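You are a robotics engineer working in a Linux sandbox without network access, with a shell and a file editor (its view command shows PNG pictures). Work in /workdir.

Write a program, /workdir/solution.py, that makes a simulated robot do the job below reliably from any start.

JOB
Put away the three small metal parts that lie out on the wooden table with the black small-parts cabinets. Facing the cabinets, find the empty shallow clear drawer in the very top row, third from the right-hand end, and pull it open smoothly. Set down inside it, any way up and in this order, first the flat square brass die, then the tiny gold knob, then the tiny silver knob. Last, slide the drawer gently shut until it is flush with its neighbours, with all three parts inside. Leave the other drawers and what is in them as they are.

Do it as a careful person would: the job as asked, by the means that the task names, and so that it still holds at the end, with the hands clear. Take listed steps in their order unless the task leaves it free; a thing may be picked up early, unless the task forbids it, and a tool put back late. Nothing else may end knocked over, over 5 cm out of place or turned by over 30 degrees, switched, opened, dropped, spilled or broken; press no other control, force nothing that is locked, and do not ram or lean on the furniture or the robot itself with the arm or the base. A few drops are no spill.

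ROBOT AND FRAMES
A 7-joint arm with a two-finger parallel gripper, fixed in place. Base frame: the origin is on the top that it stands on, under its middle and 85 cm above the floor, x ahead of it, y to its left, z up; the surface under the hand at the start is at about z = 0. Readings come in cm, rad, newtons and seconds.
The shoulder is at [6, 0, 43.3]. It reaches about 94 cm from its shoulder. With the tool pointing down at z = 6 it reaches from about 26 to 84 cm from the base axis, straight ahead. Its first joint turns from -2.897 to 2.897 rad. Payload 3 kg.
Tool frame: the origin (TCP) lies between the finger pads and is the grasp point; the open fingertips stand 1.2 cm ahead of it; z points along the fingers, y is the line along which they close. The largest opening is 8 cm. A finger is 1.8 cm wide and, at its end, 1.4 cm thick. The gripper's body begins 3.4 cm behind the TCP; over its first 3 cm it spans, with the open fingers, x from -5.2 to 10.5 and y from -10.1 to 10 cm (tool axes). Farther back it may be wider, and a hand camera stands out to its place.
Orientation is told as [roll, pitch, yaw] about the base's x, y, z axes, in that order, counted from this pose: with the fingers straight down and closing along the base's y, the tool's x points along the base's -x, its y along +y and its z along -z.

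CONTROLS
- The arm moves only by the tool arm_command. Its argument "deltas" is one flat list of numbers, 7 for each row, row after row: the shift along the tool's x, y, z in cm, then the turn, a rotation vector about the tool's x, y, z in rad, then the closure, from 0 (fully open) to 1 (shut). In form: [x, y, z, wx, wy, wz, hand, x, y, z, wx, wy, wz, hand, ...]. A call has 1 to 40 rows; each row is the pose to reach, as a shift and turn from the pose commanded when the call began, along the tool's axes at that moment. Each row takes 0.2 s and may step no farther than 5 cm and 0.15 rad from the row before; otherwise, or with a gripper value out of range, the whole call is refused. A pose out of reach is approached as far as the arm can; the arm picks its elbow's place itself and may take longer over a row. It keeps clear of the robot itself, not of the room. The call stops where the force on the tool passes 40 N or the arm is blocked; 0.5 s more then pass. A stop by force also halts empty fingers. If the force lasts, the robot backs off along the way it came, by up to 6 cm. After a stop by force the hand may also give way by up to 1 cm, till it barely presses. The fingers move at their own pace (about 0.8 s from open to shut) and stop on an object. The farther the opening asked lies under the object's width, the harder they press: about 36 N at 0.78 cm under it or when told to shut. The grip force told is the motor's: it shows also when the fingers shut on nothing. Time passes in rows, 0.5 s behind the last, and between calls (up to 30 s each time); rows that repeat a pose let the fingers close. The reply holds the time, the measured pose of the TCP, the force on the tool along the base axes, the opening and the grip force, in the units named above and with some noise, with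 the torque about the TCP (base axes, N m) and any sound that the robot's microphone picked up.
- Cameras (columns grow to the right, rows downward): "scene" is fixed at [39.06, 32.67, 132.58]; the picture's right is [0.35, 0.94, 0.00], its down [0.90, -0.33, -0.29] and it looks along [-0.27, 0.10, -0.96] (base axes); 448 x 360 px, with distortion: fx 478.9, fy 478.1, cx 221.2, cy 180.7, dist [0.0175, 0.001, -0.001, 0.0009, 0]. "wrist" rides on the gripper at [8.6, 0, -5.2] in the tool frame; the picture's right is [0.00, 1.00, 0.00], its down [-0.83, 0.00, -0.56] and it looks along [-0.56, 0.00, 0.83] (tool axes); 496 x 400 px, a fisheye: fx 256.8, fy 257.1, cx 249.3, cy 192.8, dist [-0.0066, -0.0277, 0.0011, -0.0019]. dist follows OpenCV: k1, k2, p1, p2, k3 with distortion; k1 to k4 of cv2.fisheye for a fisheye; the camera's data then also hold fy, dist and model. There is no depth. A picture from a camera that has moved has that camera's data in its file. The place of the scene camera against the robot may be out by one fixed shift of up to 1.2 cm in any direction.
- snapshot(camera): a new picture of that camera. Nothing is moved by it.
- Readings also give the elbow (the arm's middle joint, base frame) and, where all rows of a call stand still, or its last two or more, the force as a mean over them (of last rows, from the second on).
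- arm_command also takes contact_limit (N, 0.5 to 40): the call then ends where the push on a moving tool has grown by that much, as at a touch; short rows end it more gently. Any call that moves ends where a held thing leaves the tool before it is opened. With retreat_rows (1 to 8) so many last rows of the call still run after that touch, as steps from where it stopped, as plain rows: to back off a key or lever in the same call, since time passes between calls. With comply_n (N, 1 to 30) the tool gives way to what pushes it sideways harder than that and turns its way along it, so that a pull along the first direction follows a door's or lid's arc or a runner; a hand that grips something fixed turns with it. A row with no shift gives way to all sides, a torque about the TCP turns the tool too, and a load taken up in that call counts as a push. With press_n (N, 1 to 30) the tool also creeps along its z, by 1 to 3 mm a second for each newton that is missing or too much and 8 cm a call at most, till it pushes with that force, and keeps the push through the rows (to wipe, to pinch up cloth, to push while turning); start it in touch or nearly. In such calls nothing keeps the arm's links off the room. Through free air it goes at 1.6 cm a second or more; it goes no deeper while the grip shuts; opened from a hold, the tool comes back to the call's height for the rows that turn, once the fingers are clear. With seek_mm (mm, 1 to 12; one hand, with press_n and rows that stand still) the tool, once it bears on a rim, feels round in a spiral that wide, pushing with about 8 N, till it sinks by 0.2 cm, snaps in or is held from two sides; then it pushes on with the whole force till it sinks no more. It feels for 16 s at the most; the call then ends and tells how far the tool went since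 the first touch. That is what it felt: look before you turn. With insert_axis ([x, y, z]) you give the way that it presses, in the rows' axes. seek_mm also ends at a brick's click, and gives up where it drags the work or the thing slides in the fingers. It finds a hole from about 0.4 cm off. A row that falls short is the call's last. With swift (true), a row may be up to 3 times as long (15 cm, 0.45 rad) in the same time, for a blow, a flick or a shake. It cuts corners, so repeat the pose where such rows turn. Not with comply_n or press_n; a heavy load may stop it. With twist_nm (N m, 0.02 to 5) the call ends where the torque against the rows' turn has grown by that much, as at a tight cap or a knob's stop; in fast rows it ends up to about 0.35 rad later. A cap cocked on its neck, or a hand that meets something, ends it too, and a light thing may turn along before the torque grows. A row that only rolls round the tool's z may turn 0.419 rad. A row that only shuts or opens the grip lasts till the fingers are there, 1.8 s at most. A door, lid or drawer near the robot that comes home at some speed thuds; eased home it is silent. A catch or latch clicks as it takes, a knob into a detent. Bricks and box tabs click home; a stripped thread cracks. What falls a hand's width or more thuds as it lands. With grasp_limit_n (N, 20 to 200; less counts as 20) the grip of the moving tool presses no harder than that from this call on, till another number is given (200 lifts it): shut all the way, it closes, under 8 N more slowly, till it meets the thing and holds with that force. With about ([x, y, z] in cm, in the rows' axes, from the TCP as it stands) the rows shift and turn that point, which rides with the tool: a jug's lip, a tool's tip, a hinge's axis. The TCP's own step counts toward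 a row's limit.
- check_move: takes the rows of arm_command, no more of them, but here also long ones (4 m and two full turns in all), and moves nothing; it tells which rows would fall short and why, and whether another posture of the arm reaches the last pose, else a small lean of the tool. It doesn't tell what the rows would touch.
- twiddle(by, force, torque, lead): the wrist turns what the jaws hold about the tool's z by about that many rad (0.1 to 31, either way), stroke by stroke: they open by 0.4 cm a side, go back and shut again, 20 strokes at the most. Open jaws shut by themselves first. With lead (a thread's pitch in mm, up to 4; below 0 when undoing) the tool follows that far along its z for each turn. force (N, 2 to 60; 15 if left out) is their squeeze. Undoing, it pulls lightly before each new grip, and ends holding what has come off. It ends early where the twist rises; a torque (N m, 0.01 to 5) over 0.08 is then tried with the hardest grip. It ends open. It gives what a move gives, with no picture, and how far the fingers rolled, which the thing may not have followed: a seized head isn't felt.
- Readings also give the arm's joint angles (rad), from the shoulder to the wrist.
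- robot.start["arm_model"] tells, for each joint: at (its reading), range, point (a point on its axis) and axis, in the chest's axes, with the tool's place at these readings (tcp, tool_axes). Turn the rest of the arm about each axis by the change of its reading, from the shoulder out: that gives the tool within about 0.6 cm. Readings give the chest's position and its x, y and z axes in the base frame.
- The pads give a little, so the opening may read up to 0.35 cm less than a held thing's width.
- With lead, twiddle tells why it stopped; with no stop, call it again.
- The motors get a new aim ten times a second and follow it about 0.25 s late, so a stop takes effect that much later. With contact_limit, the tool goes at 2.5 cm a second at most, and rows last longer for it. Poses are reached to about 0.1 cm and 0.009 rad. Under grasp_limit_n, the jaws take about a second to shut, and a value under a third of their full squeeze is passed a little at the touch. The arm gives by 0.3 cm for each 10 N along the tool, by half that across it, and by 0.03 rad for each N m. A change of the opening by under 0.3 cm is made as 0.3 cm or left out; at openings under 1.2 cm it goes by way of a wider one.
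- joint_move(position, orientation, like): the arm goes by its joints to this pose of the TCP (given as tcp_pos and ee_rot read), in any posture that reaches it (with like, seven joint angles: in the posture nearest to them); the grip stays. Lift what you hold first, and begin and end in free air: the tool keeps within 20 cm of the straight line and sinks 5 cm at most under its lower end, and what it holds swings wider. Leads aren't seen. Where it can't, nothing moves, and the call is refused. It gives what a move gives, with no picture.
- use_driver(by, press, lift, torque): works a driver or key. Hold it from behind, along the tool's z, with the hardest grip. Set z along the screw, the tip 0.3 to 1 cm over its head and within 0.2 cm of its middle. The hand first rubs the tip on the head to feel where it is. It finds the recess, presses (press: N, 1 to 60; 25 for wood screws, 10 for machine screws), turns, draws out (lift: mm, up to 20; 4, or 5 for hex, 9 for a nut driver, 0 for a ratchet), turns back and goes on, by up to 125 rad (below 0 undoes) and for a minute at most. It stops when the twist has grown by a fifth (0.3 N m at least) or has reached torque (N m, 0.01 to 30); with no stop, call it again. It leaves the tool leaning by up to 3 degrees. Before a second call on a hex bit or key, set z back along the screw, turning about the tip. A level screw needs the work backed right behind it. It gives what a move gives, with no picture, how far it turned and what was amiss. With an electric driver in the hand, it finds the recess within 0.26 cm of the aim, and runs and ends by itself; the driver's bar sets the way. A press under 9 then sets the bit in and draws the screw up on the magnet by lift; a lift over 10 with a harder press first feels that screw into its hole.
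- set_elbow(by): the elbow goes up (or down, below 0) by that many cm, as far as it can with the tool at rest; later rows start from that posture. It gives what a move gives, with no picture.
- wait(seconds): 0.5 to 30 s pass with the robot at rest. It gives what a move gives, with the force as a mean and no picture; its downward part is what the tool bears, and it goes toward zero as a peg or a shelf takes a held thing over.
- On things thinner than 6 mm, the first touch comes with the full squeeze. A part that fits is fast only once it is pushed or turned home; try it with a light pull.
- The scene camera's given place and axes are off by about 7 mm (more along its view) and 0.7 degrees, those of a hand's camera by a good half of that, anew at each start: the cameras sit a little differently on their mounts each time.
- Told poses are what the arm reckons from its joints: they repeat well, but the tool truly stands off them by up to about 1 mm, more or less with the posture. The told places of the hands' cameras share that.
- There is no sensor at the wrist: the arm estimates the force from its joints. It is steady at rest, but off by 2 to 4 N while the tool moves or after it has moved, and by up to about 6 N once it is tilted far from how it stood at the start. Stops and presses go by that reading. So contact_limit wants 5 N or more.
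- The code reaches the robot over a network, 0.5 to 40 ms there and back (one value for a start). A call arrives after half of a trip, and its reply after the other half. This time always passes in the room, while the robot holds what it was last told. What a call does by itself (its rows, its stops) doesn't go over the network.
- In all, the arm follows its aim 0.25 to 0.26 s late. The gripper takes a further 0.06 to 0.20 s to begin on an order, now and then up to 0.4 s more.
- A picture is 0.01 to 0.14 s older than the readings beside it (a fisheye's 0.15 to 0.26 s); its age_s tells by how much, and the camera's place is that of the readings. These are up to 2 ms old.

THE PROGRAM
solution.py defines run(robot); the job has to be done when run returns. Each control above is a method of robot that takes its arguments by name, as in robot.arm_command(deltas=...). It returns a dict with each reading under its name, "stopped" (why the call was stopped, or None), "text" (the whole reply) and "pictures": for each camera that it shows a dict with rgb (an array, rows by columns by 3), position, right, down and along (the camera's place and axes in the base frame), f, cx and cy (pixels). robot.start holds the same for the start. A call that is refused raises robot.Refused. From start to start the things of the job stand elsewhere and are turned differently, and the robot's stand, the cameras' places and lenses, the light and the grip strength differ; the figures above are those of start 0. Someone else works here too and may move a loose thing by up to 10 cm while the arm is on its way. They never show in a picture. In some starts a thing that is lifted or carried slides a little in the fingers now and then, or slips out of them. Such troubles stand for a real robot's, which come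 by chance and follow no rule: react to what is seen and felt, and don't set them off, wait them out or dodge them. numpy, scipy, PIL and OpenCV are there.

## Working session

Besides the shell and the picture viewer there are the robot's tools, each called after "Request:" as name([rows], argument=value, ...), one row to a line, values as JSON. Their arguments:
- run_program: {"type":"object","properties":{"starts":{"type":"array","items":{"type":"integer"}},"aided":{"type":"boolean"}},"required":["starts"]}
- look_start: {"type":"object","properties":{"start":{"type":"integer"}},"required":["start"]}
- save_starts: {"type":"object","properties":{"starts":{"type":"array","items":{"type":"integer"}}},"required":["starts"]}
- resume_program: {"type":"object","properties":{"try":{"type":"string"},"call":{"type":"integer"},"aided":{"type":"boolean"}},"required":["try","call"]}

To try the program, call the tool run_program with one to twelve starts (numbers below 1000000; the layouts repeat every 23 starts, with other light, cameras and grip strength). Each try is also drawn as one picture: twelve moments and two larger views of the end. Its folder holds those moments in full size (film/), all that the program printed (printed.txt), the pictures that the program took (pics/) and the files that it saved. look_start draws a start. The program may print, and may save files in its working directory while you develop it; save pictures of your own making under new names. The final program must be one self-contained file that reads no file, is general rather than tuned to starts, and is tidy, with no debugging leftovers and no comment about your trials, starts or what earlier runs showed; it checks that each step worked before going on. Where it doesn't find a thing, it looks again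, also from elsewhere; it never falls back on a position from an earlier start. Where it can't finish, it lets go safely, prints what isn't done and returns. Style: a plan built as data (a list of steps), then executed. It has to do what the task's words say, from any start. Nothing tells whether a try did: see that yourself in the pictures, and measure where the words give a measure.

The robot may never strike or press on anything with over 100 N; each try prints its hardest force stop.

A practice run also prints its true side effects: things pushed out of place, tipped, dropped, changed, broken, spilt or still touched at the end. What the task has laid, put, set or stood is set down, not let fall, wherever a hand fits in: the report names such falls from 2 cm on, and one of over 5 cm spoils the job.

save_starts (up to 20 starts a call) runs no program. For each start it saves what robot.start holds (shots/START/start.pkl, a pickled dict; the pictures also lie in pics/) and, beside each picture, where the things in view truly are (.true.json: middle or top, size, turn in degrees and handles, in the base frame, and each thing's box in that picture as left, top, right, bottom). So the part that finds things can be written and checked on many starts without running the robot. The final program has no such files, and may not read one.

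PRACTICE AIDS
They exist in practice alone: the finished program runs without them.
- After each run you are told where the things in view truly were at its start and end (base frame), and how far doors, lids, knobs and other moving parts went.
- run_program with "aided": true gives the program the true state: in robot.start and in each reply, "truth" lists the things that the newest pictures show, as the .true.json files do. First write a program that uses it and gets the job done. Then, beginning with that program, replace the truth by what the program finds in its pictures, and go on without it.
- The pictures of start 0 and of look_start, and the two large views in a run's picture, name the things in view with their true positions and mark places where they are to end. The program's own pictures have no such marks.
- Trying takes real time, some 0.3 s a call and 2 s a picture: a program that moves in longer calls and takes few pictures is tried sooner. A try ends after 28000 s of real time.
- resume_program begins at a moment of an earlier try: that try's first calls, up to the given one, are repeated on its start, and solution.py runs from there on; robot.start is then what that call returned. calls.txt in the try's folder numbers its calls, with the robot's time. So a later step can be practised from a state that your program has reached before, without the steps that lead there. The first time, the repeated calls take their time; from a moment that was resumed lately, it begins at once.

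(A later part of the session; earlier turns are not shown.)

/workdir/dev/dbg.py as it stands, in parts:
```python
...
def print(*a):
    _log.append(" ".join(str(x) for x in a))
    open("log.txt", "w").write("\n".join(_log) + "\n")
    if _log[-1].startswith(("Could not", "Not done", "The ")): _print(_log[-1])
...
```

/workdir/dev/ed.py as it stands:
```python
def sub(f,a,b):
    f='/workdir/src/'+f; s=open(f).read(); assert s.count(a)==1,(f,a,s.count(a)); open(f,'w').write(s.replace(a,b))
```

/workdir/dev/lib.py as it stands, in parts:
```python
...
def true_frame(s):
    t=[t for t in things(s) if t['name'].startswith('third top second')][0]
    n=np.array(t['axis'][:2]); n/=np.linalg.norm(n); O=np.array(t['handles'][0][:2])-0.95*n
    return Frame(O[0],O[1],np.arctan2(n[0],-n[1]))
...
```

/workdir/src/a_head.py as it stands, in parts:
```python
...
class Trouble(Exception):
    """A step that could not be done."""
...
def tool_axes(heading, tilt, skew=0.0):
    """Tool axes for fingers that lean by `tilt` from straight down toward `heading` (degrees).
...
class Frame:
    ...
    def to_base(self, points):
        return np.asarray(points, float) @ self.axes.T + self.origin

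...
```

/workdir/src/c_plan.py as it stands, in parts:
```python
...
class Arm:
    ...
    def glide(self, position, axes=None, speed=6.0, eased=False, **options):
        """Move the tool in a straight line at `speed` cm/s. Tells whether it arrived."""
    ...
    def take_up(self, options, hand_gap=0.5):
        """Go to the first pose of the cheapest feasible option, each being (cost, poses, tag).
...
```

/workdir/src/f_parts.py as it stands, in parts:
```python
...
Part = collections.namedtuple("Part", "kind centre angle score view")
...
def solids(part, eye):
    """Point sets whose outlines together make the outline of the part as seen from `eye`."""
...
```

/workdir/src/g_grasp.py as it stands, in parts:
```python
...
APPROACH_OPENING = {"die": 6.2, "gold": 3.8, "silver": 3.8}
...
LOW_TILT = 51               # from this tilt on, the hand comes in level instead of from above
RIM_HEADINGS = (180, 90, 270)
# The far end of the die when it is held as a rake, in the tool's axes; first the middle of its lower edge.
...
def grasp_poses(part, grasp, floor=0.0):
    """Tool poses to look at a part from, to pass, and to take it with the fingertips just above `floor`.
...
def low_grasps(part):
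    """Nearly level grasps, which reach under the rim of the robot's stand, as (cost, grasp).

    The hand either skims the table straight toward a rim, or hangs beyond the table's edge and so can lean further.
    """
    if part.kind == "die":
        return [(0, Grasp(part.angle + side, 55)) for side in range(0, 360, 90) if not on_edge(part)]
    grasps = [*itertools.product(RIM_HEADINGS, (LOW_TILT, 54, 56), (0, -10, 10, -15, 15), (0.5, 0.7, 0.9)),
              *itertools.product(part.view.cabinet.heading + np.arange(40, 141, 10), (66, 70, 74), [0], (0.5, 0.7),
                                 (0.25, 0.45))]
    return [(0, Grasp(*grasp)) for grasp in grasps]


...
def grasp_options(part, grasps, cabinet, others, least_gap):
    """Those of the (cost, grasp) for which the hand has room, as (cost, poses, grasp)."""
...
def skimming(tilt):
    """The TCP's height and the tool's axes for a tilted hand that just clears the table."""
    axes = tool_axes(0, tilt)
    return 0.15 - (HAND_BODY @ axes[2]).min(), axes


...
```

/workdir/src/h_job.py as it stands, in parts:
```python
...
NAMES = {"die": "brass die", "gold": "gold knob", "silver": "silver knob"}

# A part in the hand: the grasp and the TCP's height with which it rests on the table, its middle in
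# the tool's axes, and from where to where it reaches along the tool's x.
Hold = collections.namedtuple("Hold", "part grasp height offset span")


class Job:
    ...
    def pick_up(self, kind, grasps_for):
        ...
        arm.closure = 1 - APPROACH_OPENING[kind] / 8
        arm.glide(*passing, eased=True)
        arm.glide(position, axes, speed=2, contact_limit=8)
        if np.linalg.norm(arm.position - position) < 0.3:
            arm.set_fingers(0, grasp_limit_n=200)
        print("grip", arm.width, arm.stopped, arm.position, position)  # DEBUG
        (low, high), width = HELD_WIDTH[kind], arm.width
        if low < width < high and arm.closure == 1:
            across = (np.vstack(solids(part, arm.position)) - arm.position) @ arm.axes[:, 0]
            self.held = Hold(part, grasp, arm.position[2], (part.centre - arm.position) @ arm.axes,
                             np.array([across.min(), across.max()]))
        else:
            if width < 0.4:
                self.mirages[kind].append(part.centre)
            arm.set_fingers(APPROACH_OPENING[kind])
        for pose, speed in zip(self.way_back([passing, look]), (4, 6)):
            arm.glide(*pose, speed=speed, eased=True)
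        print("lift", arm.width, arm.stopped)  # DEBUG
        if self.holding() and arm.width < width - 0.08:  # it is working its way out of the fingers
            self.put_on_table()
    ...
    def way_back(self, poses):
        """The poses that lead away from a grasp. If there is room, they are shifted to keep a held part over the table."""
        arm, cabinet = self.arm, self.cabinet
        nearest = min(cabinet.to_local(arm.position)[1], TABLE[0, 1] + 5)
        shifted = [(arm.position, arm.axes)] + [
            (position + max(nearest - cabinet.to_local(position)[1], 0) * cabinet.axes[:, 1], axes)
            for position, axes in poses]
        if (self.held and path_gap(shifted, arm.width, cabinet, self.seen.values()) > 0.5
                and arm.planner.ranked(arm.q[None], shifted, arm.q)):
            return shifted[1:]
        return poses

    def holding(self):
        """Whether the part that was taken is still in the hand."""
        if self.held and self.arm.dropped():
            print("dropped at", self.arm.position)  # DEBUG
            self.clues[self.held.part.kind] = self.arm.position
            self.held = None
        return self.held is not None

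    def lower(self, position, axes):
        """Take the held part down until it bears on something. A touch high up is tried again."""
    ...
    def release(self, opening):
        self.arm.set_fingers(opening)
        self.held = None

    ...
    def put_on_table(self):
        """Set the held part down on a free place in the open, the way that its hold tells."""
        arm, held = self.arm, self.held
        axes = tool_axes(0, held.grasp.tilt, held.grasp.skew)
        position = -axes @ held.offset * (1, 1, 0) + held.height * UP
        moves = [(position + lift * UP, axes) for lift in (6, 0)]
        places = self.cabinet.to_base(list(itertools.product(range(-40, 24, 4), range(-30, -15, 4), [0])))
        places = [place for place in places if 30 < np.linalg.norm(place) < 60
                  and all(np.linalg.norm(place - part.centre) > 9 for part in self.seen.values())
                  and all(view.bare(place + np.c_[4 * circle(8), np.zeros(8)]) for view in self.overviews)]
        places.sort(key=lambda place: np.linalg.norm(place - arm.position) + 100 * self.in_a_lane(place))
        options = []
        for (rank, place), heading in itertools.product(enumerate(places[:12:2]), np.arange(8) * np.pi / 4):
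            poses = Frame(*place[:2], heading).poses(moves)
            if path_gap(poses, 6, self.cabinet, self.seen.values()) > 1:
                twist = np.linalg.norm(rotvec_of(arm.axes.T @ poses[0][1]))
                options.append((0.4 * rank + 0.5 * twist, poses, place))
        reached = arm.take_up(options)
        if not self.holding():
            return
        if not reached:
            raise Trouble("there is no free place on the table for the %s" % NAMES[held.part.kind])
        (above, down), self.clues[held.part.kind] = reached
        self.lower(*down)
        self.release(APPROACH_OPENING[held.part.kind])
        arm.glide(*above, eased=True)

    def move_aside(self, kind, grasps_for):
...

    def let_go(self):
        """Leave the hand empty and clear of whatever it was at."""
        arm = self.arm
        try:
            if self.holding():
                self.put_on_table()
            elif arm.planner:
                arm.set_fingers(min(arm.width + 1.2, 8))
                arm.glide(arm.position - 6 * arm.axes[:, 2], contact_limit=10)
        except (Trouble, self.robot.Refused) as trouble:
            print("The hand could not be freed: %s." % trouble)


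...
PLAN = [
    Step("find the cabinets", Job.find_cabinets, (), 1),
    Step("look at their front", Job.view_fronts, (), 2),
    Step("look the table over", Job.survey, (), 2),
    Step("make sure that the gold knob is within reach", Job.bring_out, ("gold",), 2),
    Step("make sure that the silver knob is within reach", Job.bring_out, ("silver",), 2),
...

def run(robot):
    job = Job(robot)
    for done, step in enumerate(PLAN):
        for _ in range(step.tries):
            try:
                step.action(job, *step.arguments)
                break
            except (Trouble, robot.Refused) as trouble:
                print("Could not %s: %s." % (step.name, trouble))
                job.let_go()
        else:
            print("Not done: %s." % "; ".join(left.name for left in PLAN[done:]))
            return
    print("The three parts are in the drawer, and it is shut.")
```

```bash
cd /workdir && cp -r src /tmp/src_v6 && python3 - <<'E'
import sys; sys.path.insert(0,'dev')
from ed import sub
sub('h_job.py','''# A part in the hand: the grasp and the TCP's height with which it rests on the table, its middle in
# the tool's axes, and from where to where it reaches along the tool's x.
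Hold = collections.namedtuple("Hold", "part grasp height offset span")
''','''# A part in the hand: the grasp and the TCP's height with which it is to be set on the table, its middle in
# the tool's axes, from where to where it reaches along the tool's x, and the poses by which it was taken.
Hold = collections.namedtuple("Hold", "part grasp height offset span origin")


def hold_of(part, grasp, poses):
    """How a part sits in the hand at the last of these poses. It is set down with the hand clear of the table."""
    position, axes = poses[-1]
    points = (np.vstack(solids(part, position)) - position) @ axes
    grasp = grasp._replace(tilt=min(grasp.tilt, SKIMMING_TILT))
    height = max(-(points @ tool_axes(*grasp[:3])[2]).min(), skimming(grasp.tilt)[0])
    span = np.array([points[:, 0].min(), points[:, 0].max()])
    return Hold(part, grasp, height, (part.centre - position) @ axes, span, poses)
''')
sub('h_job.py','''            across = (np.vstack(solids(part, arm.position)) - arm.position) @ arm.axes[:, 0]
            self.held = Hold(part, grasp, arm.position[2], (part.centre - arm.position) @ arm.axes,
                             np.array([across.min(), across.max()]))
''','''            self.held = hold_of(part, grasp, [look, passing, (arm.position, arm.axes)])
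''')
sub('h_job.py','''        if not self.holding():
            return
        if not reached:
            raise Trouble("there is no free place on the table for the %s" % NAMES[held.part.kind])
        (above, down), self.clues[held.part.kind] = reached
        self.lower(*down)
        self.release(APPROACH_OPENING[held.part.kind])
        arm.glide(*above, eased=True)
''','''        if self.holding() and reached:
            (above, down), self.clues[held.part.kind] = reached
            self.lower(*down)
            self.release(APPROACH_OPENING[held.part.kind])
            arm.glide(*above, eased=True)
        elif self.holding():
            self.put_back()

    def put_back(self):
        """Set the held part down where it was taken."""
        arm, kind, poses = self.arm, self.held.part.kind, self.held.origin
        print("put back")  # DEBUG
        if not arm.take_up([(0, poses, None)]):
            raise Trouble("there is no place to set the %s down" % NAMES[kind])
        for pose in poses[1:]:
            arm.glide(*pose, speed=2, contact_limit=8)
        self.release(APPROACH_OPENING[kind])
        for pose in poses[1::-1]:
            arm.glide(*pose, eased=True)
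''')
sub('h_job.py','''    def let_go(self):
        """Leave the hand empty and clear of whatever it was at."""
''','''    def let_go(self):
        """Leave the hand empty and clear of whatever it was at. A part that cannot be set down is not let fall."""
''')
sub('h_job.py','''def run(robot):
    job = Job(robot)
    for done, step in enumerate(PLAN):
        for _ in range(step.tries):
            try:
                step.action(job, *step.arguments)
                break
            except (Trouble, robot.Refused) as trouble:
                print("Could not %s: %s." % (step.name, trouble))
                job.let_go()
        else:
            print("Not done: %s." % "; ".join(left.name for left in PLAN[done:]))
            return
''','''def carry_out(job, step):
    """Try a step, with the hand emptied after each failure. Tells whether it was done."""
    for _ in range(step.tries):
        try:
            step.action(job, *step.arguments)
            return True
        except (Trouble, job.robot.Refused) as trouble:
            print("Could not %s: %s." % (step.name, trouble))
            job.let_go()
            if job.holding():
                break
    return False


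def run(robot):
    job = Job(robot)
    for done, step in enumerate(PLAN):
        if not carry_out(job, step):
            print("Not done: %s." % "; ".join(left.name for left in PLAN[done:]))
            return
''')
sub('g_grasp.py','''RIM_HEADINGS = (180''','''SKIMMING_TILT = 56          # the most that the hand can lean over the table and still pinch a knob
RIM_HEADINGS = (180''')
sub('g_grasp.py','(LOW_TILT, 54, 56)','(LOW_TILT, 54, SKIMMING_TILT)')
sub('h_job.py','''"""The poses that lead away from a grasp. If there is room, they are shifted to keep a held part over the table."""''','''"""The poses that lead away from a grasp, shifted if there is room so that a held part stays over the table."""''')
E
dev/mk.sh; cat > dev/t28.py <<'E'
from lib import *
import types
for l,c,z,a in ((7,(11.1,-8.1),1.45,None),(7,(11.1,-8.1),0.75,30),(6,(11.1,10.7),1.45,None)):
    F=true_frame(l); p=Part('gold',np.array([*c,z]),a,1,types.SimpleNamespace(cabinet=F))
    O=sorted(grasp_options(p,low_grasps(p),F,[],0.3),key=lambda o:o[0])
    for cost,poses,g in O[:3]:
        h=hold_of(p,g,poses); print(g,poses[-1][0][2].round(2),h.grasp.tilt,round(h.height,2),h.offset,h.span, skimming(h.grasp.tilt)[0])
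F=true_frame(0)
for kind,z,a,gs in (('die',.6,20,usual_grasps),('die',.6,20,tipping_grasps),('die',2,20,rake_grasps),('die',2,20,usual_grasps),('gold',1.45,None,usual_grasps),('gold',.75,40,usual_grasps),('die',.6,20,low_grasps)):
    p=Part(kind,F.to_base((0,-20,z)),a,1,types.SimpleNamespace(cabinet=F))
    for c,g in gs(p)[:4]:
        poses=grasp_poses(p,g); h=hold_of(p,g,poses); print(kind,z,g.tilt,poses[-1][0][2].round(2),round(h.height,2))
E
cd dev && python3 t28.py
```

```text
Grasp(heading=np.float64(120.0), tilt=74, skew=0, reach=0.5, rise=0.45) 2.04 56 2.31 [-0.43 -0.    0.62] [-2.02  0.18] 1.9860791902956076
Grasp(heading=np.float64(120.0), tilt=74, skew=0, reach=0.5, rise=0.25) 1.84 56 2.12 [-0.24 -0.    0.57] [-1.83  0.44] 1.9860791902956076
Grasp(heading=np.float64(120.0), tilt=70, skew=0, reach=0.5, rise=0.25) 1.87 56 2.1 [-0.23  0.    0.59] [-1.84  0.45] 1.9860791902956076
Grasp(heading=np.float64(120.0), tilt=70, skew=0, reach=0.5, rise=0.25) 1.51 56 1.99 [-0.55  0.    0.7 ] [-1.27  0.17] 1.9860791902956076
Grasp(heading=np.float64(120.0), tilt=70, skew=0, reach=0.5, rise=0.45) 1.51 56 1.99 [-0.55  0.    0.7 ] [-1.27  0.17] 1.9860791902956076
Grasp(heading=np.float64(120.0), tilt=70, skew=0, reach=0.7, rise=0.25) 1.51 56 1.99 [-0.49 -0.    0.88] [-1.2   0.23] 1.9860791902956076
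Grasp(heading=180, tilt=56, skew=0, reach=0.7, rise=0) 1.99 56 1.99 [-0.12 -0.    0.78] [-1.72  0.62] 1.9860791902956076
Grasp(heading=180, tilt=56, skew=0, reach=0.9, rise=0) 1.99 56 1.99 [-0.03 -0.    0.92] [-1.63  0.72] 1.9860791902956076
Grasp(heading=180, tilt=56, skew=0, reach=0.5, rise=0) 1.99 56 1.99 [-0.21 -0.    0.64] [-1.82  0.5 ] 1.9860791902956076
die 0.6 33 1.63 1.63
die 0.6 20 1.57 1.57
die 0.6 45 1.61 1.61
die 0.6 0 1.63 1.63
die 0.6 50 1.59 1.59
die 0.6 50 1.59 1.59
die 0.6 50 1.59 1.59
die 0.6 50 1.59 1.59
die 2 0 4.35 4.35
die 2 0 4.35 4.35
die 2 25 3.5 3.5
die 2 35 3.5 3.5
die 2 25 3.5 3.5
die 2 35 3.5 3.5
gold 1.45 0 1.95 1.95
gold 1.45 18 1.93 1.93
gold 1.45 33 1.87 1.87
gold 1.45 48 1.78 1.78
gold 0.75 0 1.45 1.41
gold 0.75 18 1.67 1.63
gold 0.75 33 1.75 1.71
gold 0.75 48 1.72 1.68
die 0.6 55 1.87 1.87
die 0.6 55 1.87 1.87
die 0.6 55 1.87 1.87
die 0.6 55 1.87 1.87
```

Request:
run_program(starts=[306,341,311,312,313,314,315,316,317,320,321])

```text
start 306: the program ran to its end; ended at 629 s after 375 calls; force stops 0; side effects: none; picture: runs/054_start306/film.png
truly, at the start (base frame, cm): third top second small parts cabinet drawer middle [30.2, 39.5, 54.9], slid to 0.0 (shut 0.0, open 12.5); brass die middle [37.0, 8.9, 0.6], turned 156.0 degrees; lid knob middle [11.1, -8.1, 1.1], turned 27.0 degrees; lid knob middle [16.1, 4.2, 1.1], turned 61.0 degrees; third top third small parts cabinet drawer middle [39.9, 39.5, 54.9], slid to 0.0 (shut 0.0, open 12.5); third top left small parts cabinet drawer middle [20.5, 39.5, 54.9], slid to 0.0 (shut 0.0, open 12.5); third second second small parts cabinet drawer middle [30.2, 39.5, 47.6], slid to 0.0 (shut 0.0, open 12.5); third top right small parts cabinet drawer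 middle [49.6, 39.5, 54.9], slid to 0.0 (shut 0.0, open 12.5); third second third small parts cabinet drawer middle [39.9, 39.5, 47.6], slid to 0.0 (shut 0.0, open 12.5); third second left small parts cabinet drawer middle [20.5, 39.5, 47.6], slid to 0.0 (shut 0.0, open 12.5); third second right small parts cabinet drawer middle [49.6, 39.5, 47.6], slid to 0.0 (shut 0.0, open 12.5); third third second small parts cabinet drawer middle [30.2, 39.5, 40.3], slid to 0.0 (shut 0.0, open 12.5); fourth top right small parts cabinet drawer middle [4.6, 39.5, 54.9], slid to 0.0 (shut 0.0, open 12.5); third third third small parts cabinet drawer middle [39.9, 39.5, 40.3], slid to 0.0 (shut 0.0, open 12.5); third third left small parts cabinet drawer middle [20.5, 39.5, 40.3], slid to 0.0 (shut 0.0, open 12.5); third third right small parts cabinet drawer middle [49.6, 39.5, 40.3], slid to 0.0 (shut 0.0, open 12.5)
truly, at the end (base frame, cm): third top second small parts cabinet drawer middle [30.2, 39.5, 54.9], slid to -0.0 (shut 0.0, open 12.5); lid knob middle [30.0, 34.4, 54.3], turned -163.0 degrees; third top left small parts cabinet drawer middle [20.5, 39.5, 54.9], slid to 0.0 (shut 0.0, open 12.5); third top third small parts cabinet drawer middle [39.9, 39.5, 54.9], slid to 0.0 (shut 0.0, open 12.5); third second second small parts cabinet drawer middle [30.2, 39.5, 47.6], slid to 0.0 (shut 0.0, open 12.5); third second left small parts cabinet drawer middle [20.5, 39.5, 47.6], slid to 0.0 (shut 0.0, open 12.5); third second third small parts cabinet drawer middle [39.9, 39.5, 47.6], slid to 0.0 (shut 0.0, open 12.5); third top right small parts cabinet drawer middle [49.6, 39.5, 54.9], slid to 0.0 (shut 0.0, open 12.5); third third second small parts cabinet drawer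 middle [30.2, 39.5, 40.3], slid to 0.0 (shut 0.0, open 12.5); third third left small parts cabinet drawer middle [20.5, 39.5, 40.3], slid to 0.0 (shut 0.0, open 12.5); third third third small parts cabinet drawer middle [39.9, 39.5, 40.3], slid to 0.0 (shut 0.0, open 12.5); third second right small parts cabinet drawer middle [49.6, 39.5, 47.6], slid to 0.0 (shut 0.0, open 12.5); fourth top right small parts cabinet drawer middle [4.6, 39.5, 54.9], slid to 0.0 (shut 0.0, open 12.5); third bottom second small parts cabinet drawer middle [30.2, 39.5, 33.0], slid to 0.0 (shut 0.0, open 12.5); third third right small parts cabinet drawer middle [49.6, 39.5, 40.3], slid to 0.0 (shut 0.0, open 12.5); fourth second right small parts cabinet drawer middle [4.6, 39.5, 47.6], slid to 0.0 (shut 0.0, open 12.5)
truly, parts that move: third top second small parts cabinet drawer slides from 0 (shut) to 125 (open) mm: 0 at the start, 0 to 122 on the way, -0 at the end; third top third small parts cabinet drawer slides from 0 (shut) to 125 (open) mm: 0 at the start, 0 to 0 on the way, 0 at the end; third top left small parts cabinet drawer slides from 0 (shut) to 125 (open) mm: 0 at the start, 0 to 0 on the way, 0 at the end; third second second small parts cabinet drawer slides from 0 (shut) to 125 (open) mm: 0 at the start, 0 to 0 on the way, 0 at the end; third top right small parts cabinet drawer slides from 0 (shut) to 125 (open) mm: 0 at the start, 0 to 0 on the way, 0 at the end; third second third small parts cabinet drawer slides from 0 (shut) to 125 (open) mm: 0 at the start, 0 to 0 on the way, 0 at the end; third second left small parts cabinet drawer slides from 0 (shut) to 125 (open) mm: 0 at the start, 0 to 0 on the way, 0 at the end; third second right small parts cabinet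 drawer slides from 0 (shut) to 125 (open) mm: 0 at the start, 0 to 0 on the way, 0 at the end
The three parts are in the drawer, and it is shut.

start 341: the program ran to its end; ended at 489 s after 353 calls; force stops 0; side effects: none; picture: runs/054_start341/film.png
truly, at the start (base frame, cm): third top second small parts cabinet drawer middle [30.2, 39.5, 54.9], slid to 0.0 (shut 0.0, open 12.5); brass die middle [29.0, -1.2, 0.6], turned 9.0 degrees; lid knob middle [31.0, -8.3, 1.1], turned -125.0 degrees; third top left small parts cabinet drawer middle [20.5, 39.5, 54.9], slid to 0.0 (shut 0.0, open 12.5); third top third small parts cabinet drawer middle [39.9, 39.5, 54.9], slid to 0.0 (shut 0.0, open 12.5); third second second small parts cabinet drawer middle [30.2, 39.5, 47.6], slid to 0.0 (shut 0.0, open 12.5); third second left small parts cabinet drawer middle [20.5, 39.5, 47.6], slid to 0.0 (shut 0.0, open 12.5); fourth top right small parts cabinet drawer middle [4.6, 39.5, 54.9], slid to 0.0 (shut 0.0, open 12.5); third top right small parts cabinet drawer middle [49.6, 39.5, 54.9], slid to 0.0 (shut 0.0, open 12.5); third second third small parts cabinet drawer middle [39.9, 39.5, 47.6], slid to 0.0 (shut 0.0, open 12.5); fourth second right small parts cabinet drawer middle [4.6, 39.5, 47.6], slid to 0.0 (shut 0.0, open 12.5); third third second small parts cabinet drawer middle [30.2, 39.5, 40.3], slid to 0.0 (shut 0.0, open 12.5); third third left small parts cabinet drawer middle [20.5, 39.5, 40.3], slid to 0.0 (shut 0.0, open 12.5); fourth top third small parts cabinet drawer middle [-5.1, 39.5, 54.9], slid to 0.0 (shut 0.0, open 12.5); third second right small parts cabinet drawer middle [49.6, 39.5, 47.6], slid to 0.0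 (shut 0.0, open 12.5); third third third small parts cabinet drawer middle [39.9, 39.5, 40.3], slid to 0.0 (shut 0.0, open 12.5)
truly, at the end (base frame, cm): third top second small parts cabinet drawer middle [30.2, 39.5, 54.9], slid to -0.0 (shut 0.0, open 12.5); brass die middle [29.6, 40.1, 53.8], turned -2.0 degrees; third top third small parts cabinet drawer middle [39.9, 39.5, 54.9], slid to 0.0 (shut 0.0, open 12.5); third top left small parts cabinet drawer middle [20.5, 39.5, 54.9], slid to 0.0 (shut 0.0, open 12.5); third second second small parts cabinet drawer middle [30.2, 39.5, 47.6], slid to 0.0 (shut 0.0, open 12.5); third second third small parts cabinet drawer middle [39.9, 39.5, 47.6], slid to 0.0 (shut 0.0, open 12.5); third second left small parts cabinet drawer middle [20.5, 39.5, 47.6], slid to 0.0 (shut 0.0, open 12.5); third top right small parts cabinet drawer middle [49.6, 39.5, 54.9], slid to 0.0 (shut 0.0, open 12.5); third third second small parts cabinet drawer middle [30.2, 39.5, 40.3], slid to 0.0 (shut 0.0, open 12.5); third third third small parts cabinet drawer middle [39.9, 39.5, 40.3], slid to 0.0 (shut 0.0, open 12.5); third third left small parts cabinet drawer middle [20.5, 39.5, 40.3], slid to 0.0 (shut 0.0, open 12.5); third second right small parts cabinet drawer middle [49.6, 39.5, 47.6], slid to 0.0 (shut 0.0, open 12.5); fourth top right small parts cabinet drawer middle [4.6, 39.5, 54.9], slid to 0.0 (shut 0.0, open 12.5); third third right small parts cabinet drawer middle [49.6, 39.5, 40.3], slid to 0.0 (shut 0.0, open 12.5); third bottom second small parts cabinet drawer middle [30.2, 39.5, 33.0], slid to 0.0 (shut 0.0, open 12.5); fourth second right small parts cabinet drawer middle [4.6, 39.5, 47.6], slid to 0.0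 (shut 0.0, open 12.5)
truly, parts that move: third top second small parts cabinet drawer slides from 0 (shut) to 125 (open) mm: 0 at the start, 0 to 122.7 on the way, -0 at the end; third top left small parts cabinet drawer slides from 0 (shut) to 125 (open) mm: 0 at the start, 0 to 0 on the way, 0 at the end; third top third small parts cabinet drawer slides from 0 (shut) to 125 (open) mm: 0 at the start, 0 to 0 on the way, 0 at the end; third second second small parts cabinet drawer slides from 0 (shut) to 125 (open) mm: 0 at the start, 0 to 0 on the way, 0 at the end; third second left small parts cabinet drawer slides from 0 (shut) to 125 (open) mm: 0 at the start, 0 to 0 on the way, 0 at the end; fourth top right small parts cabinet drawer slides from 0 (shut) to 125 (open) mm: 0 at the start, 0 to 0 on the way, 0 at the end; third top right small parts cabinet drawer slides from 0 (shut) to 125 (open) mm: 0 at the start, 0 to 0 on the way, 0 at the end; third second third small parts cabinet drawer slides from 0 (shut) to 125 (open) mm: 0 at the start, 0 to 0 on the way, 0 at the end
Could not make sure that the gold knob is within reach: the gold knob is nowhere in sight.
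The three parts are in the drawer, and it is shut.

start 311: the program ran to its end; ended at 272 s after 183 calls; force stops 0; side effects: box knob on the floor; picture: runs/054_start311/film.png
truly, at the start (base frame, cm): third top second small parts cabinet drawer middle [39.5, -30.1, 54.9], slid to 0.0 (shut 0.0, open 12.5); brass die middle [8.8, -40.3, 0.6], turned -61.0 degrees; lid knob middle [0.0, -21.8, 1.1], turned 130.0 degrees; lid knob middle [10.9, -21.9, 1.1], turned -134.0 degrees; third top left small parts cabinet drawer middle [39.5, -20.4, 54.9], slid to 0.0 (shut 0.0, open 12.5); third top third small parts cabinet drawer middle [39.5, -39.8, 54.9], slid to 0.0 (shut 0.0, open 12.5); fourth top right small parts cabinet drawer middle [39.5, -4.5, 54.9], slid to 0.0 (shut 0.0, open 12.5); third second left small parts cabinet drawer middle [39.5, -20.4, 47.6], slid to 0.0 (shut 0.0, open 12.5); third second second small parts cabinet drawer middle [39.5, -30.1, 47.6], slid to 0.0 (shut 0.0, open 12.5); third second third small parts cabinet drawer middle [39.5, -39.8, 47.6], slid to 0.0 (shut 0.0, open 12.5); third top right small parts cabinet drawer middle [39.5, -49.5, 54.9], slid to 0.0 (shut 0.0, open 12.5); fourth second right small parts cabinet drawer middle [39.5, -4.5, 47.6], slid to 0.0 (shut 0.0, open 12.5); fourth top third small parts cabinet drawer middle [39.5, 5.2, 54.9], slid to 0.0 (shut 0.0, open 12.5); third third left small parts cabinet drawer middle [39.5, -20.4, 40.3], slid to 0.0 (shut 0.0, open 12.5); third third second small parts cabinet drawer middle [39.5, -30.1, 40.3], slid to 0.0 (shut 0.0, open 12.5); third second right small parts cabinet drawer middle [39.5, -49.5, 47.6], slid to 0.0 (shut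 0.0, open 12.5)
truly, at the end (base frame, cm): third top second small parts cabinet drawer middle [27.2, -30.1, 54.9], slid to 12.3 (shut 0.0, open 12.5); brass die middle [26.9, -30.5, 53.8], turned -96.0 degrees; third top second small parts cabinet drawer inside top [27.4, -30.1, 53.2], turned -90.0 degrees; lid knob middle [10.1, -30.2, 1.1], turned -149.0 degrees; satin lining middle [0.7, -51.7, 0.1], its own corners [[7.5, -59.1, 0.1], [7.9, -45.3, 0.1], [-5.8, -44.5, 0.1], [-6.2, -58.3, 0.2]], 100% lying open; top right small parts cabinet drawer middle [39.5, -49.5, 24.8], slid to 0.0 (shut 0.0, open 12.5); second right small parts cabinet drawer middle [39.5, -49.5, 17.5], slid to 0.0 (shut 0.0, open 12.5); third bottom right small parts cabinet drawer middle [39.5, -49.5, 33.0], slid to 0.0 (shut 0.0, open 12.5); third right small parts cabinet drawer middle [39.5, -49.5, 10.2], slid to 0.0 (shut 0.0, open 12.5); top third small parts cabinet drawer middle [39.5, -39.8, 24.8], slid to 0.0 (shut 0.0, open 12.5); box hinge leaf middle [39.0, -39.8, 15.8], turned to 0.0 degrees (shut 0.0, open 150.0); second third small parts cabinet drawer middle [39.5, -39.8, 17.5], slid to 0.0 (shut 0.0, open 12.5); third third right small parts cabinet drawer middle [39.5, -49.5, 40.3], slid to 0.0 (shut 0.0, open 12.5); third bottom third small parts cabinet drawer middle [39.5, -39.8, 33.0], slid to 0.0 (shut 0.0, open 12.5); box hinge middle [40.1, -39.8, 16.1], turned 90.0 degrees; third third small parts cabinet drawer middle [39.5, -39.8, 10.2], slid to 0.0 (shut 0.0, open 12.5)
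truly, parts that move: third top second small parts cabinet drawer slides from 0 (shut) to 125 (open) mm: 0 at the start, 0 to 123 on the way, 123 at the end; third top left small parts cabinet drawer slides from 0 (shut) to 125 (open) mm: 0 at the start, 0 to 0 on the way, 0 at the end; third top third small parts cabinet drawer slides from 0 (shut) to 125 (open) mm: 0 at the start, 0 to 0 on the way, 0 at the end; fourth top right small parts cabinet drawer slides from 0 (shut) to 125 (open) mm: 0 at the start, 0 to 0 on the way, 0 at the end; third second left small parts cabinet drawer slides from 0 (shut) to 125 (open) mm: 0 at the start, 0 to 0 on the way, 0 at the end; third second second small parts cabinet drawer slides from 0 (shut) to 125 (open) mm: 0 at the start, 0 to 0 on the way, 0 at the end; third second third small parts cabinet drawer slides from 0 (shut) to 125 (open) mm: 0 at the start, 0 to 0 on the way, 0 at the end; third top right small parts cabinet drawer slides from 0 (shut) to 125 (open) mm: 0 at the start, 0 to 0 on the way, 0 at the end
Could not put the gold knob into the drawer: the gold knob is nowhere in sight.
Could not put the gold knob into the drawer: the gold knob lies out of the hand's reach.
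Not done: put the gold knob into the drawer; put the silver knob into the drawer; slide the drawer shut.

start 312: the program ran to its end; ended at 224 s after 121 calls; force stops 0; side effects: none; picture: runs/054_start312/film.png
truly, at the start (base frame, cm): third top second small parts cabinet drawer middle [39.5, -30.1, 54.9], slid to 0.0 (shut 0.0, open 12.5); brass die middle [5.0, -33.3, 0.6], turned -160.0 degrees; third top second small parts cabinet drawer inside top [39.7, -30.1, 53.2], turned -90.0 degrees; lid knob middle [11.6, -20.8, 1.1], turned -138.0 degrees; lid knob middle [6.8, -39.7, 1.1], turned 9.0 degrees
truly, at the end (base frame, cm): third top second small parts cabinet drawer middle [39.5, -30.1, 54.9], slid to 0.0 (shut 0.0, open 12.5); third top left small parts cabinet drawer middle [39.5, -20.4, 54.9], slid to 0.0 (shut 0.0, open 12.5); third top third small parts cabinet drawer middle [39.5, -39.8, 54.9], slid to 0.0 (shut 0.0, open 12.5); third second second small parts cabinet drawer middle [39.5, -30.1, 47.6], slid to 0.0 (shut 0.0, open 12.5); third second left small parts cabinet drawer middle [39.5, -20.4, 47.6], slid to 0.0 (shut 0.0, open 12.5); third second third small parts cabinet drawer middle [39.5, -39.8, 47.6], slid to 0.0 (shut 0.0, open 12.5); third top right small parts cabinet drawer middle [39.5, -49.5, 54.9], slid to 0.0 (shut 0.0, open 12.5); third third second small parts cabinet drawer middle [39.5, -30.1, 40.3], slid to 0.0 (shut 0.0, open 12.5); third third left small parts cabinet drawer middle [39.5, -20.4, 40.3], slid to 0.0 (shut 0.0, open 12.5); third third third small parts cabinet drawer middle [39.5, -39.8, 40.3], slid to 0.0 (shut 0.0, open 12.5); third second right small parts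 cabinet drawer middle [39.5, -49.5, 47.6], slid to 0.0 (shut 0.0, open 12.5); fourth top right small parts cabinet drawer middle [39.5, -4.5, 54.9], slid to 0.0 (shut 0.0, open 12.5); third third right small parts cabinet drawer middle [39.5, -49.5, 40.3], slid to 0.0 (shut 0.0, open 12.5); fourth second right small parts cabinet drawer middle [39.5, -4.5, 47.6], slid to 0.0 (shut 0.0, open 12.5); third bottom second small parts cabinet drawer middle [39.5, -30.1, 33.0], slid to 0.0 (shut 0.0, open 12.5); third bottom left small parts cabinet drawer middle [39.5, -20.4, 33.0], slid to 0.0 (shut 0.0, open 12.5)
truly, parts that move: third top second small parts cabinet drawer slides from 0 (shut) to 125 (open) mm: 0 at the start, 0 to 123.3 on the way, 0 at the end; third top third small parts cabinet drawer slides from 0 (shut) to 125 (open) mm: 0 at the start, 0 to 0 on the way, 0 at the end; third top right small parts cabinet drawer slides from 0 (shut) to 125 (open) mm: 0 at the start, 0 to 0 on the way, 0 at the end; third second third small parts cabinet drawer slides from 0 (shut) to 125 (open) mm: 0 at the start, 0 to 0 on the way, 0 at the end; third second right small parts cabinet drawer slides from 0 (shut) to 125 (open) mm: 0 at the start, 0 to 0 on the way, 0 at the end; third second second small parts cabinet drawer slides from 0 (shut) to 125 (open) mm: 0 at the start, 0 to 0 on the way, 0 at the end; third third third small parts cabinet drawer slides from 0 (shut) to 125 (open) mm: 0 at the start, 0 to 0 on the way, 0 at the end; third third right small parts cabinet drawer slides from 0 (shut) to 125 (open) mm: 0 at the start, 0 to 0 on the way, 0 at the end
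The three parts are in the drawer, and it is shut.

start 313: the program ran to its end; ended at 224 s after 119 calls; force stops 0; side effects: none; picture: runs/054_start313/film.png
truly, at the start (base frame, cm): third top second small parts cabinet drawer middle [40.2, 39.5, 54.9], slid to 0.0 (shut 0.0, open 12.5); brass die middle [28.3, 2.3, 0.6], turned 51.0 degrees; third top second small parts cabinet drawer inside top [40.2, 39.7, 53.2], turned 0.0 degrees; lid knob middle [31.9, 9.3, 1.1], turned 116.0 degrees; lid knob middle [26.1, 7.9, 1.1], turned 126.0 degrees; third top third small parts cabinet drawer middle [49.9, 39.5, 54.9], slid to 0.0 (shut 0.0, open 12.5); lid knob middle [49.9, 39.6, 54.3], turned 180.0 degrees; third top right small parts cabinet drawer middle [59.6, 39.5, 54.9], slid to 0.0 (shut 0.0, open 12.5)
truly, at the end (base frame, cm): third top second small parts cabinet drawer middle [40.2, 39.5, 54.9], slid to 0.0 (shut 0.0, open 12.5); third top third small parts cabinet drawer middle [49.9, 39.5, 54.9], slid to 0.0 (shut 0.0, open 12.5); third top left small parts cabinet drawer middle [30.5, 39.5, 54.9], slid to 0.0 (shut 0.0, open 12.5); third second second small parts cabinet drawer middle [40.2, 39.5, 47.6], slid to 0.0 (shut 0.0, open 12.5); third second third small parts cabinet drawer middle [49.9, 39.5, 47.6], slid to 0.0 (shut 0.0, open 12.5); third second left small parts cabinet drawer middle [30.5, 39.5, 47.6], slid to 0.0 (shut 0.0, open 12.5); third top right small parts cabinet drawer middle [59.6, 39.5, 54.9], slid to 0.0 (shut 0.0, open 12.5); third third second small parts cabinet drawer middle [40.2, 39.5, 40.3], slid to 0.0 (shut 0.0, open 12.5); third third third small parts cabinet drawer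 middle [49.9, 39.5, 40.3], slid to 0.0 (shut 0.0, open 12.5); third third left small parts cabinet drawer middle [30.5, 39.5, 40.3], slid to 0.0 (shut 0.0, open 12.5); third second right small parts cabinet drawer middle [59.6, 39.5, 47.6], slid to 0.0 (shut 0.0, open 12.5); fourth top right small parts cabinet drawer middle [14.6, 39.5, 54.9], slid to 0.0 (shut 0.0, open 12.5); third third right small parts cabinet drawer middle [59.6, 39.5, 40.3], slid to 0.0 (shut 0.0, open 12.5); third bottom second small parts cabinet drawer middle [40.2, 39.5, 33.0], slid to 0.0 (shut 0.0, open 12.5); fourth second right small parts cabinet drawer middle [14.6, 39.5, 47.6], slid to 0.0 (shut 0.0, open 12.5); third bottom third small parts cabinet drawer middle [49.9, 39.5, 33.0], slid to 0.0 (shut 0.0, open 12.5)
truly, parts that move: third top second small parts cabinet drawer slides from 0 (shut) to 125 (open) mm: 0 at the start, 0 to 124.2 on the way, 0 at the end; third top third small parts cabinet drawer slides from 0 (shut) to 125 (open) mm: 0 at the start, 0 to 0 on the way, 0 at the end; third top right small parts cabinet drawer slides from 0 (shut) to 125 (open) mm: 0 at the start, 0 to 0 on the way, 0 at the end; third second third small parts cabinet drawer slides from 0 (shut) to 125 (open) mm: 0 at the start, 0 to 0 on the way, 0 at the end; third second second small parts cabinet drawer slides from 0 (shut) to 125 (open) mm: 0 at the start, 0 to 0 on the way, 0 at the end; third second right small parts cabinet drawer slides from 0 (shut) to 125 (open) mm: 0 at the start, 0 to 0 on the way, 0 at the end; third third third small parts cabinet drawer slides from 0 (shut) to 125 (open) mm: 0 at the start, 0 to 0 on the way, 0 at the end; third third second small parts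 cabinet drawer slides from 0 (shut) to 125 (open) mm: 0 at the start, 0 to 0 on the way, 0 at the end
The three parts are in the drawer, and it is shut.

start 314: the program ran to its end; ended at 251 s after 144 calls; force stops 0; side effects: none; picture: runs/054_start314/film.png
truly, at the start (base frame, cm): third top second small parts cabinet drawer middle [-3.1, 52.8, 54.9], slid to 0.0 (shut 0.0, open 12.5); brass die middle [30.8, 30.8, 0.6], turned -150.0 degrees; lid knob middle [25.5, 18.2, 1.1], turned -17.0 degrees; lid knob middle [25.4, 38.4, 1.1], turned -61.0 degrees; third top left small parts cabinet drawer middle [-9.9, 45.9, 54.9], slid to 0.0 (shut 0.0, open 12.5); third top third small parts cabinet drawer middle [3.8, 59.6, 54.9], slid to 0.0 (shut 0.0, open 12.5); third second left small parts cabinet drawer middle [-9.9, 45.9, 47.6], slid to 0.0 (shut 0.0, open 12.5); fourth top right small parts cabinet drawer middle [-21.2, 34.7, 54.9], slid to 0.0 (shut 0.0, open 12.5); third second second small parts cabinet drawer middle [-3.1, 52.8, 47.6], slid to 0.0 (shut 0.0, open 12.5); third second third small parts cabinet drawer middle [3.8, 59.6, 47.6], slid to 0.0 (shut 0.0, open 12.5); fourth second right small parts cabinet drawer middle [-21.2, 34.7, 47.6], slid to 0.0 (shut 0.0, open 12.5); third top right small parts cabinet drawer middle [10.6, 66.5, 54.9], slid to 0.0 (shut 0.0, open 12.5); third third left small parts cabinet drawer middle [-9.9, 45.9, 40.3], slid to 0.0 (shut 0.0, open 12.5); third third second small parts cabinet drawer middle [-3.1, 52.8, 40.3], slid to 0.0 (shut 0.0, open 12.5); fourth top third small parts cabinet drawer middle [-28.0, 27.8, 54.9], slid to 0.0 (shut 0.0, open 12.5); third second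 right small parts cabinet drawer middle [10.6, 66.5, 47.6], slid to 0.0 (shut 0.0, open 12.5)
truly, at the end (base frame, cm): third top second small parts cabinet drawer middle [-3.1, 52.8, 54.9], slid to 0.0 (shut 0.0, open 12.5); third top left small parts cabinet drawer middle [-9.9, 45.9, 54.9], slid to 0.0 (shut 0.0, open 12.5); third top third small parts cabinet drawer middle [3.8, 59.6, 54.9], slid to 0.0 (shut 0.0, open 12.5); third second second small parts cabinet drawer middle [-3.1, 52.8, 47.6], slid to 0.0 (shut 0.0, open 12.5); third second left small parts cabinet drawer middle [-9.9, 45.9, 47.6], slid to 0.0 (shut 0.0, open 12.5); third second third small parts cabinet drawer middle [3.8, 59.6, 47.6], slid to 0.0 (shut 0.0, open 12.5); third top right small parts cabinet drawer middle [10.6, 66.5, 54.9], slid to 0.0 (shut 0.0, open 12.5); third third second small parts cabinet drawer middle [-3.1, 52.8, 40.3], slid to 0.0 (shut 0.0, open 12.5); third third left small parts cabinet drawer middle [-9.9, 45.9, 40.3], slid to 0.0 (shut 0.0, open 12.5); third third third small parts cabinet drawer middle [3.8, 59.6, 40.3], slid to 0.0 (shut 0.0, open 12.5); third second right small parts cabinet drawer middle [10.6, 66.5, 47.6], slid to 0.0 (shut 0.0, open 12.5); fourth top right small parts cabinet drawer middle [-21.2, 34.7, 54.9], slid to 0.0 (shut 0.0, open 12.5); third third right small parts cabinet drawer middle [10.6, 66.5, 40.3], slid to 0.0 (shut 0.0, open 12.5); third bottom second small parts cabinet drawer middle [-3.1, 52.8, 33.0], slid to 0.0 (shut 0.0, open 12.5); fourth second right small parts cabinet drawer middle [-21.2, 34.7, 47.6], slid to 0.0 (shut 0.0, open 12.5); third bottom left small parts cabinet drawer middle [-9.9, 45.9, 33.0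], slid to 0.0 (shut 0.0, open 12.5)
truly, parts that move: third top second small parts cabinet drawer slides from 0 (shut) to 125 (open) mm: 0 at the start, 0 to 123.7 on the way, 0 at the end; third top left small parts cabinet drawer slides from 0 (shut) to 125 (open) mm: 0 at the start, 0 to 0 on the way, 0 at the end; third top third small parts cabinet drawer slides from 0 (shut) to 125 (open) mm: 0 at the start, 0 to 0 on the way, 0 at the end; third second left small parts cabinet drawer slides from 0 (shut) to 125 (open) mm: 0 at the start, 0 to 0 on the way, 0 at the end; fourth top right small parts cabinet drawer slides from 0 (shut) to 125 (open) mm: 0 at the start, 0 to 0 on the way, 0 at the end; third second second small parts cabinet drawer slides from 0 (shut) to 125 (open) mm: 0 at the start, 0 to 0 on the way, 0 at the end; third second third small parts cabinet drawer slides from 0 (shut) to 125 (open) mm: 0 at the start, 0 to 0 on the way, 0 at the end; fourth second right small parts cabinet drawer slides from 0 (shut) to 125 (open) mm: 0 at the start, 0 to 0 on the way, 0 at the end
The three parts are in the drawer, and it is shut.

start 315: the program ran to its end; ended at 213 s after 117 calls; force stops 0; side effects: none; picture: runs/054_start315/film.png
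truly, at the start (base frame, cm): third top second small parts cabinet drawer middle [7.5, 63.4, 54.9], slid to 0.0 (shut 0.0, open 12.5); brass die middle [25.3, 26.7, 0.6], turned 68.0 degrees; lid knob middle [44.3, 33.5, 1.1], turned -88.0 degrees; lid knob middle [39.6, 44.0, 1.1], turned 9.0 degrees
truly, at the end (base frame, cm): third top second small parts cabinet drawer middle [7.5, 63.4, 54.9], slid to -0.0 (shut 0.0, open 12.5); third top third small parts cabinet drawer middle [14.4, 70.2, 54.9], slid to 0.0 (shut 0.0, open 12.5); third top left small parts cabinet drawer middle [0.7, 56.5, 54.9], slid to 0.0 (shut 0.0, open 12.5); third second second small parts cabinet drawer middle [7.5, 63.4, 47.6], slid to 0.0 (shut 0.0, open 12.5); third second third small parts cabinet drawer middle [14.4, 70.2, 47.6], slid to 0.0 (shut 0.0, open 12.5); third second left small parts cabinet drawer middle [0.7, 56.5, 47.6], slid to 0.0 (shut 0.0, open 12.5); third top right small parts cabinet drawer middle [21.2, 77.1, 54.9], slid to 0.0 (shut 0.0, open 12.5); third third second small parts cabinet drawer middle [7.5, 63.4, 40.3], slid to 0.0 (shut 0.0, open 12.5); third third third small parts cabinet drawer middle [14.4, 70.2, 40.3], slid to 0.0 (shut 0.0, open 12.5); third third left small parts cabinet drawer middle [0.7, 56.5, 40.3], slid to 0.0 (shut 0.0, open 12.5); third second right small parts cabinet drawer middle [21.2, 77.1, 47.6], slid to 0.0 (shut 0.0, open 12.5); fourth top right small parts cabinet drawer middle [-10.6, 45.3, 54.9], slid to 0.0 (shut 0.0, open 12.5); third third right small parts cabinet drawer middle [21.2, 77.1, 40.3], slid to 0.0 (shut 0.0, open 12.5); third bottom second small parts cabinet drawer middle [7.5, 63.4, 33.0],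 slid to 0.0 (shut 0.0, open 12.5); fourth second right small parts cabinet drawer middle [-10.6, 45.3, 47.6], slid to 0.0 (shut 0.0, open 12.5); third bottom third small parts cabinet drawer middle [14.4, 70.2, 33.0], slid to 0.0 (shut 0.0, open 12.5)
truly, parts that move: third top second small parts cabinet drawer slides from 0 (shut) to 125 (open) mm: 0 at the start, 0 to 122.9 on the way, -0 at the end; third top third small parts cabinet drawer slides from 0 (shut) to 125 (open) mm: 0 at the start, 0 to 0 on the way, 0 at the end; third second third small parts cabinet drawer slides from 0 (shut) to 125 (open) mm: 0 at the start, 0 to 0 on the way, 0 at the end; third second second small parts cabinet drawer slides from 0 (shut) to 125 (open) mm: 0 at the start, 0 to 0 on the way, 0 at the end; third top right small parts cabinet drawer slides from 0 (shut) to 125 (open) mm: 0 at the start, 0 to 0 on the way, 0 at the end; third second right small parts cabinet drawer slides from 0 (shut) to 125 (open) mm: 0 at the start, 0 to 0 on the way, 0 at the end; third top left small parts cabinet drawer slides from 0 (shut) to 125 (open) mm: 0 at the start, 0 to 0 on the way, 0 at the end; third third third small parts cabinet drawer slides from 0 (shut) to 125 (open) mm: 0 at the start, 0 to 0 on the way, 0 at the end
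The three parts are in the drawer, and it is shut.

start 316: the program ran to its end; ended at 230 s after 129 calls; force stops 0; side effects: none; picture: runs/054_start316/film.png
truly, at the start (base frame, cm): third top second small parts cabinet drawer middle [50.2, 39.5, 54.9], slid to 0.0 (shut 0.0, open 12.5); brass die middle [36.5, 7.3, 0.6], turned -160.0 degrees; third top second small parts cabinet drawer inside top [50.2, 39.7, 53.2], turned 0.0 degrees; lid knob middle [47.8, 0.5, 1.1], turned 23.0 degrees; lid knob middle [44.6, 11.6, 1.1], turned 60.0 degrees
truly, at the end (base frame, cm): third top second small parts cabinet drawer middle [50.2, 39.5, 54.9], slid to -0.0 (shut 0.0, open 12.5); third top left small parts cabinet drawer middle [40.5, 39.5, 54.9], slid to 0.0 (shut 0.0, open 12.5); third top third small parts cabinet drawer middle [59.9, 39.5, 54.9], slid to 0.0 (shut 0.0, open 12.5); third second second small parts cabinet drawer middle [50.2, 39.5, 47.6], slid to 0.0 (shut 0.0, open 12.5); third second left small parts cabinet drawer middle [40.5, 39.5, 47.6], slid to 0.0 (shut 0.0, open 12.5); third second third small parts cabinet drawer middle [59.9, 39.5, 47.6], slid to 0.0 (shut 0.0, open 12.5); third top right small parts cabinet drawer middle [69.6, 39.5, 54.9], slid to 0.0 (shut 0.0, open 12.5); third third second small parts cabinet drawer middle [50.2, 39.5, 40.3], slid to 0.0 (shut 0.0, open 12.5); third third left small parts cabinet drawer middle [40.5, 39.5, 40.3], slid to 0.0 (shut 0.0, open 12.5); third third third small parts cabinet drawer middle [59.9, 39.5, 40.3], slid to 0.0 (shut 0.0, open 12.5); third second right small parts cabinet drawer middle [69.6, 39.5, 47.6], slid to 0.0 (shut 0.0, open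 12.5); fourth top right small parts cabinet drawer middle [24.6, 39.5, 54.9], slid to 0.0 (shut 0.0, open 12.5); third third right small parts cabinet drawer middle [69.6, 39.5, 40.3], slid to 0.0 (shut 0.0, open 12.5); third bottom second small parts cabinet drawer middle [50.2, 39.5, 33.0], slid to 0.0 (shut 0.0, open 12.5); fourth second right small parts cabinet drawer middle [24.6, 39.5, 47.6], slid to 0.0 (shut 0.0, open 12.5); third bottom left small parts cabinet drawer middle [40.5, 39.5, 33.0], slid to 0.0 (shut 0.0, open 12.5)
truly, parts that move: third top second small parts cabinet drawer slides from 0 (shut) to 125 (open) mm: 0 at the start, 0 to 123.3 on the way, -0 at the end; third top third small parts cabinet drawer slides from 0 (shut) to 125 (open) mm: 0 at the start, 0 to 0 on the way, 0 at the end; third second second small parts cabinet drawer slides from 0 (shut) to 125 (open) mm: 0 at the start, 0 to 0 on the way, 0 at the end; third top left small parts cabinet drawer slides from 0 (shut) to 125 (open) mm: 0 at the start, 0 to 0 on the way, 0 at the end; third second third small parts cabinet drawer slides from 0 (shut) to 125 (open) mm: 0 at the start, 0 to 0 on the way, 0 at the end; third top right small parts cabinet drawer slides from 0 (shut) to 125 (open) mm: 0 at the start, 0 to 0 on the way, 0 at the end; third second left small parts cabinet drawer slides from 0 (shut) to 125 (open) mm: 0 at the start, 0 to 0 on the way, 0 at the end; third second right small parts cabinet drawer slides from 0 (shut) to 125 (open) mm: 0 at the start, 0 to 0 on the way, 0 at the end
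The three parts are in the drawer, and it is shut.

start 317: the program ran to its end; ended at 266 s after 159 calls; force stops 0; side effects: none; picture: runs/054_start317/film.png
truly, at the start (base frame, cm): third top second small parts cabinet drawer middle [25.2, 39.5, 54.9], slid to 0.0 (shut 0.0, open 12.5); brass die middle [48.5, -8.8, 0.6], turned 95.0 degrees; lid knob middle [31.2, 4.3, 1.1], turned 38.0 degrees; third top third small parts cabinet drawer middle [34.9, 39.5, 54.9], slid to 0.0 (shut 0.0, open 12.5); third top right small parts cabinet drawer middle [44.6, 39.5, 54.9], slid to 0.0 (shut 0.0, open 12.5); third top left small parts cabinet drawer middle [15.5, 39.5, 54.9], slid to 0.0 (shut 0.0, open 12.5); third second third small parts cabinet drawer middle [34.9, 39.5, 47.6], slid to 0.0 (shut 0.0, open 12.5); third second second small parts cabinet drawer middle [25.2, 39.5, 47.6], slid to 0.0 (shut 0.0, open 12.5); third second right small parts cabinet drawer middle [44.6, 39.5, 47.6], slid to 0.0 (shut 0.0, open 12.5); third second left small parts cabinet drawer middle [15.5, 39.5, 47.6], slid to 0.0 (shut 0.0, open 12.5); third third third small parts cabinet drawer middle [34.9, 39.5, 40.3], slid to 0.0 (shut 0.0, open 12.5); third third second small parts cabinet drawer middle [25.2, 39.5, 40.3], slid to 0.0 (shut 0.0, open 12.5); third third right small parts cabinet drawer middle [44.6, 39.5, 40.3], slid to 0.0 (shut 0.0, open 12.5); fourth top right small parts cabinet drawer middle [-0.4, 39.5, 54.9], slid to 0.0 (shut 0.0, open 12.5); third third left small parts cabinet drawer middle [15.5, 39.5, 40.3], slid to 0.0 (shut 0.0, open 12.5); third bottom third small parts cabinet drawer middle [34.9, 39.5, 33.0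], slid to 0.0 (shut 0.0, open 12.5)
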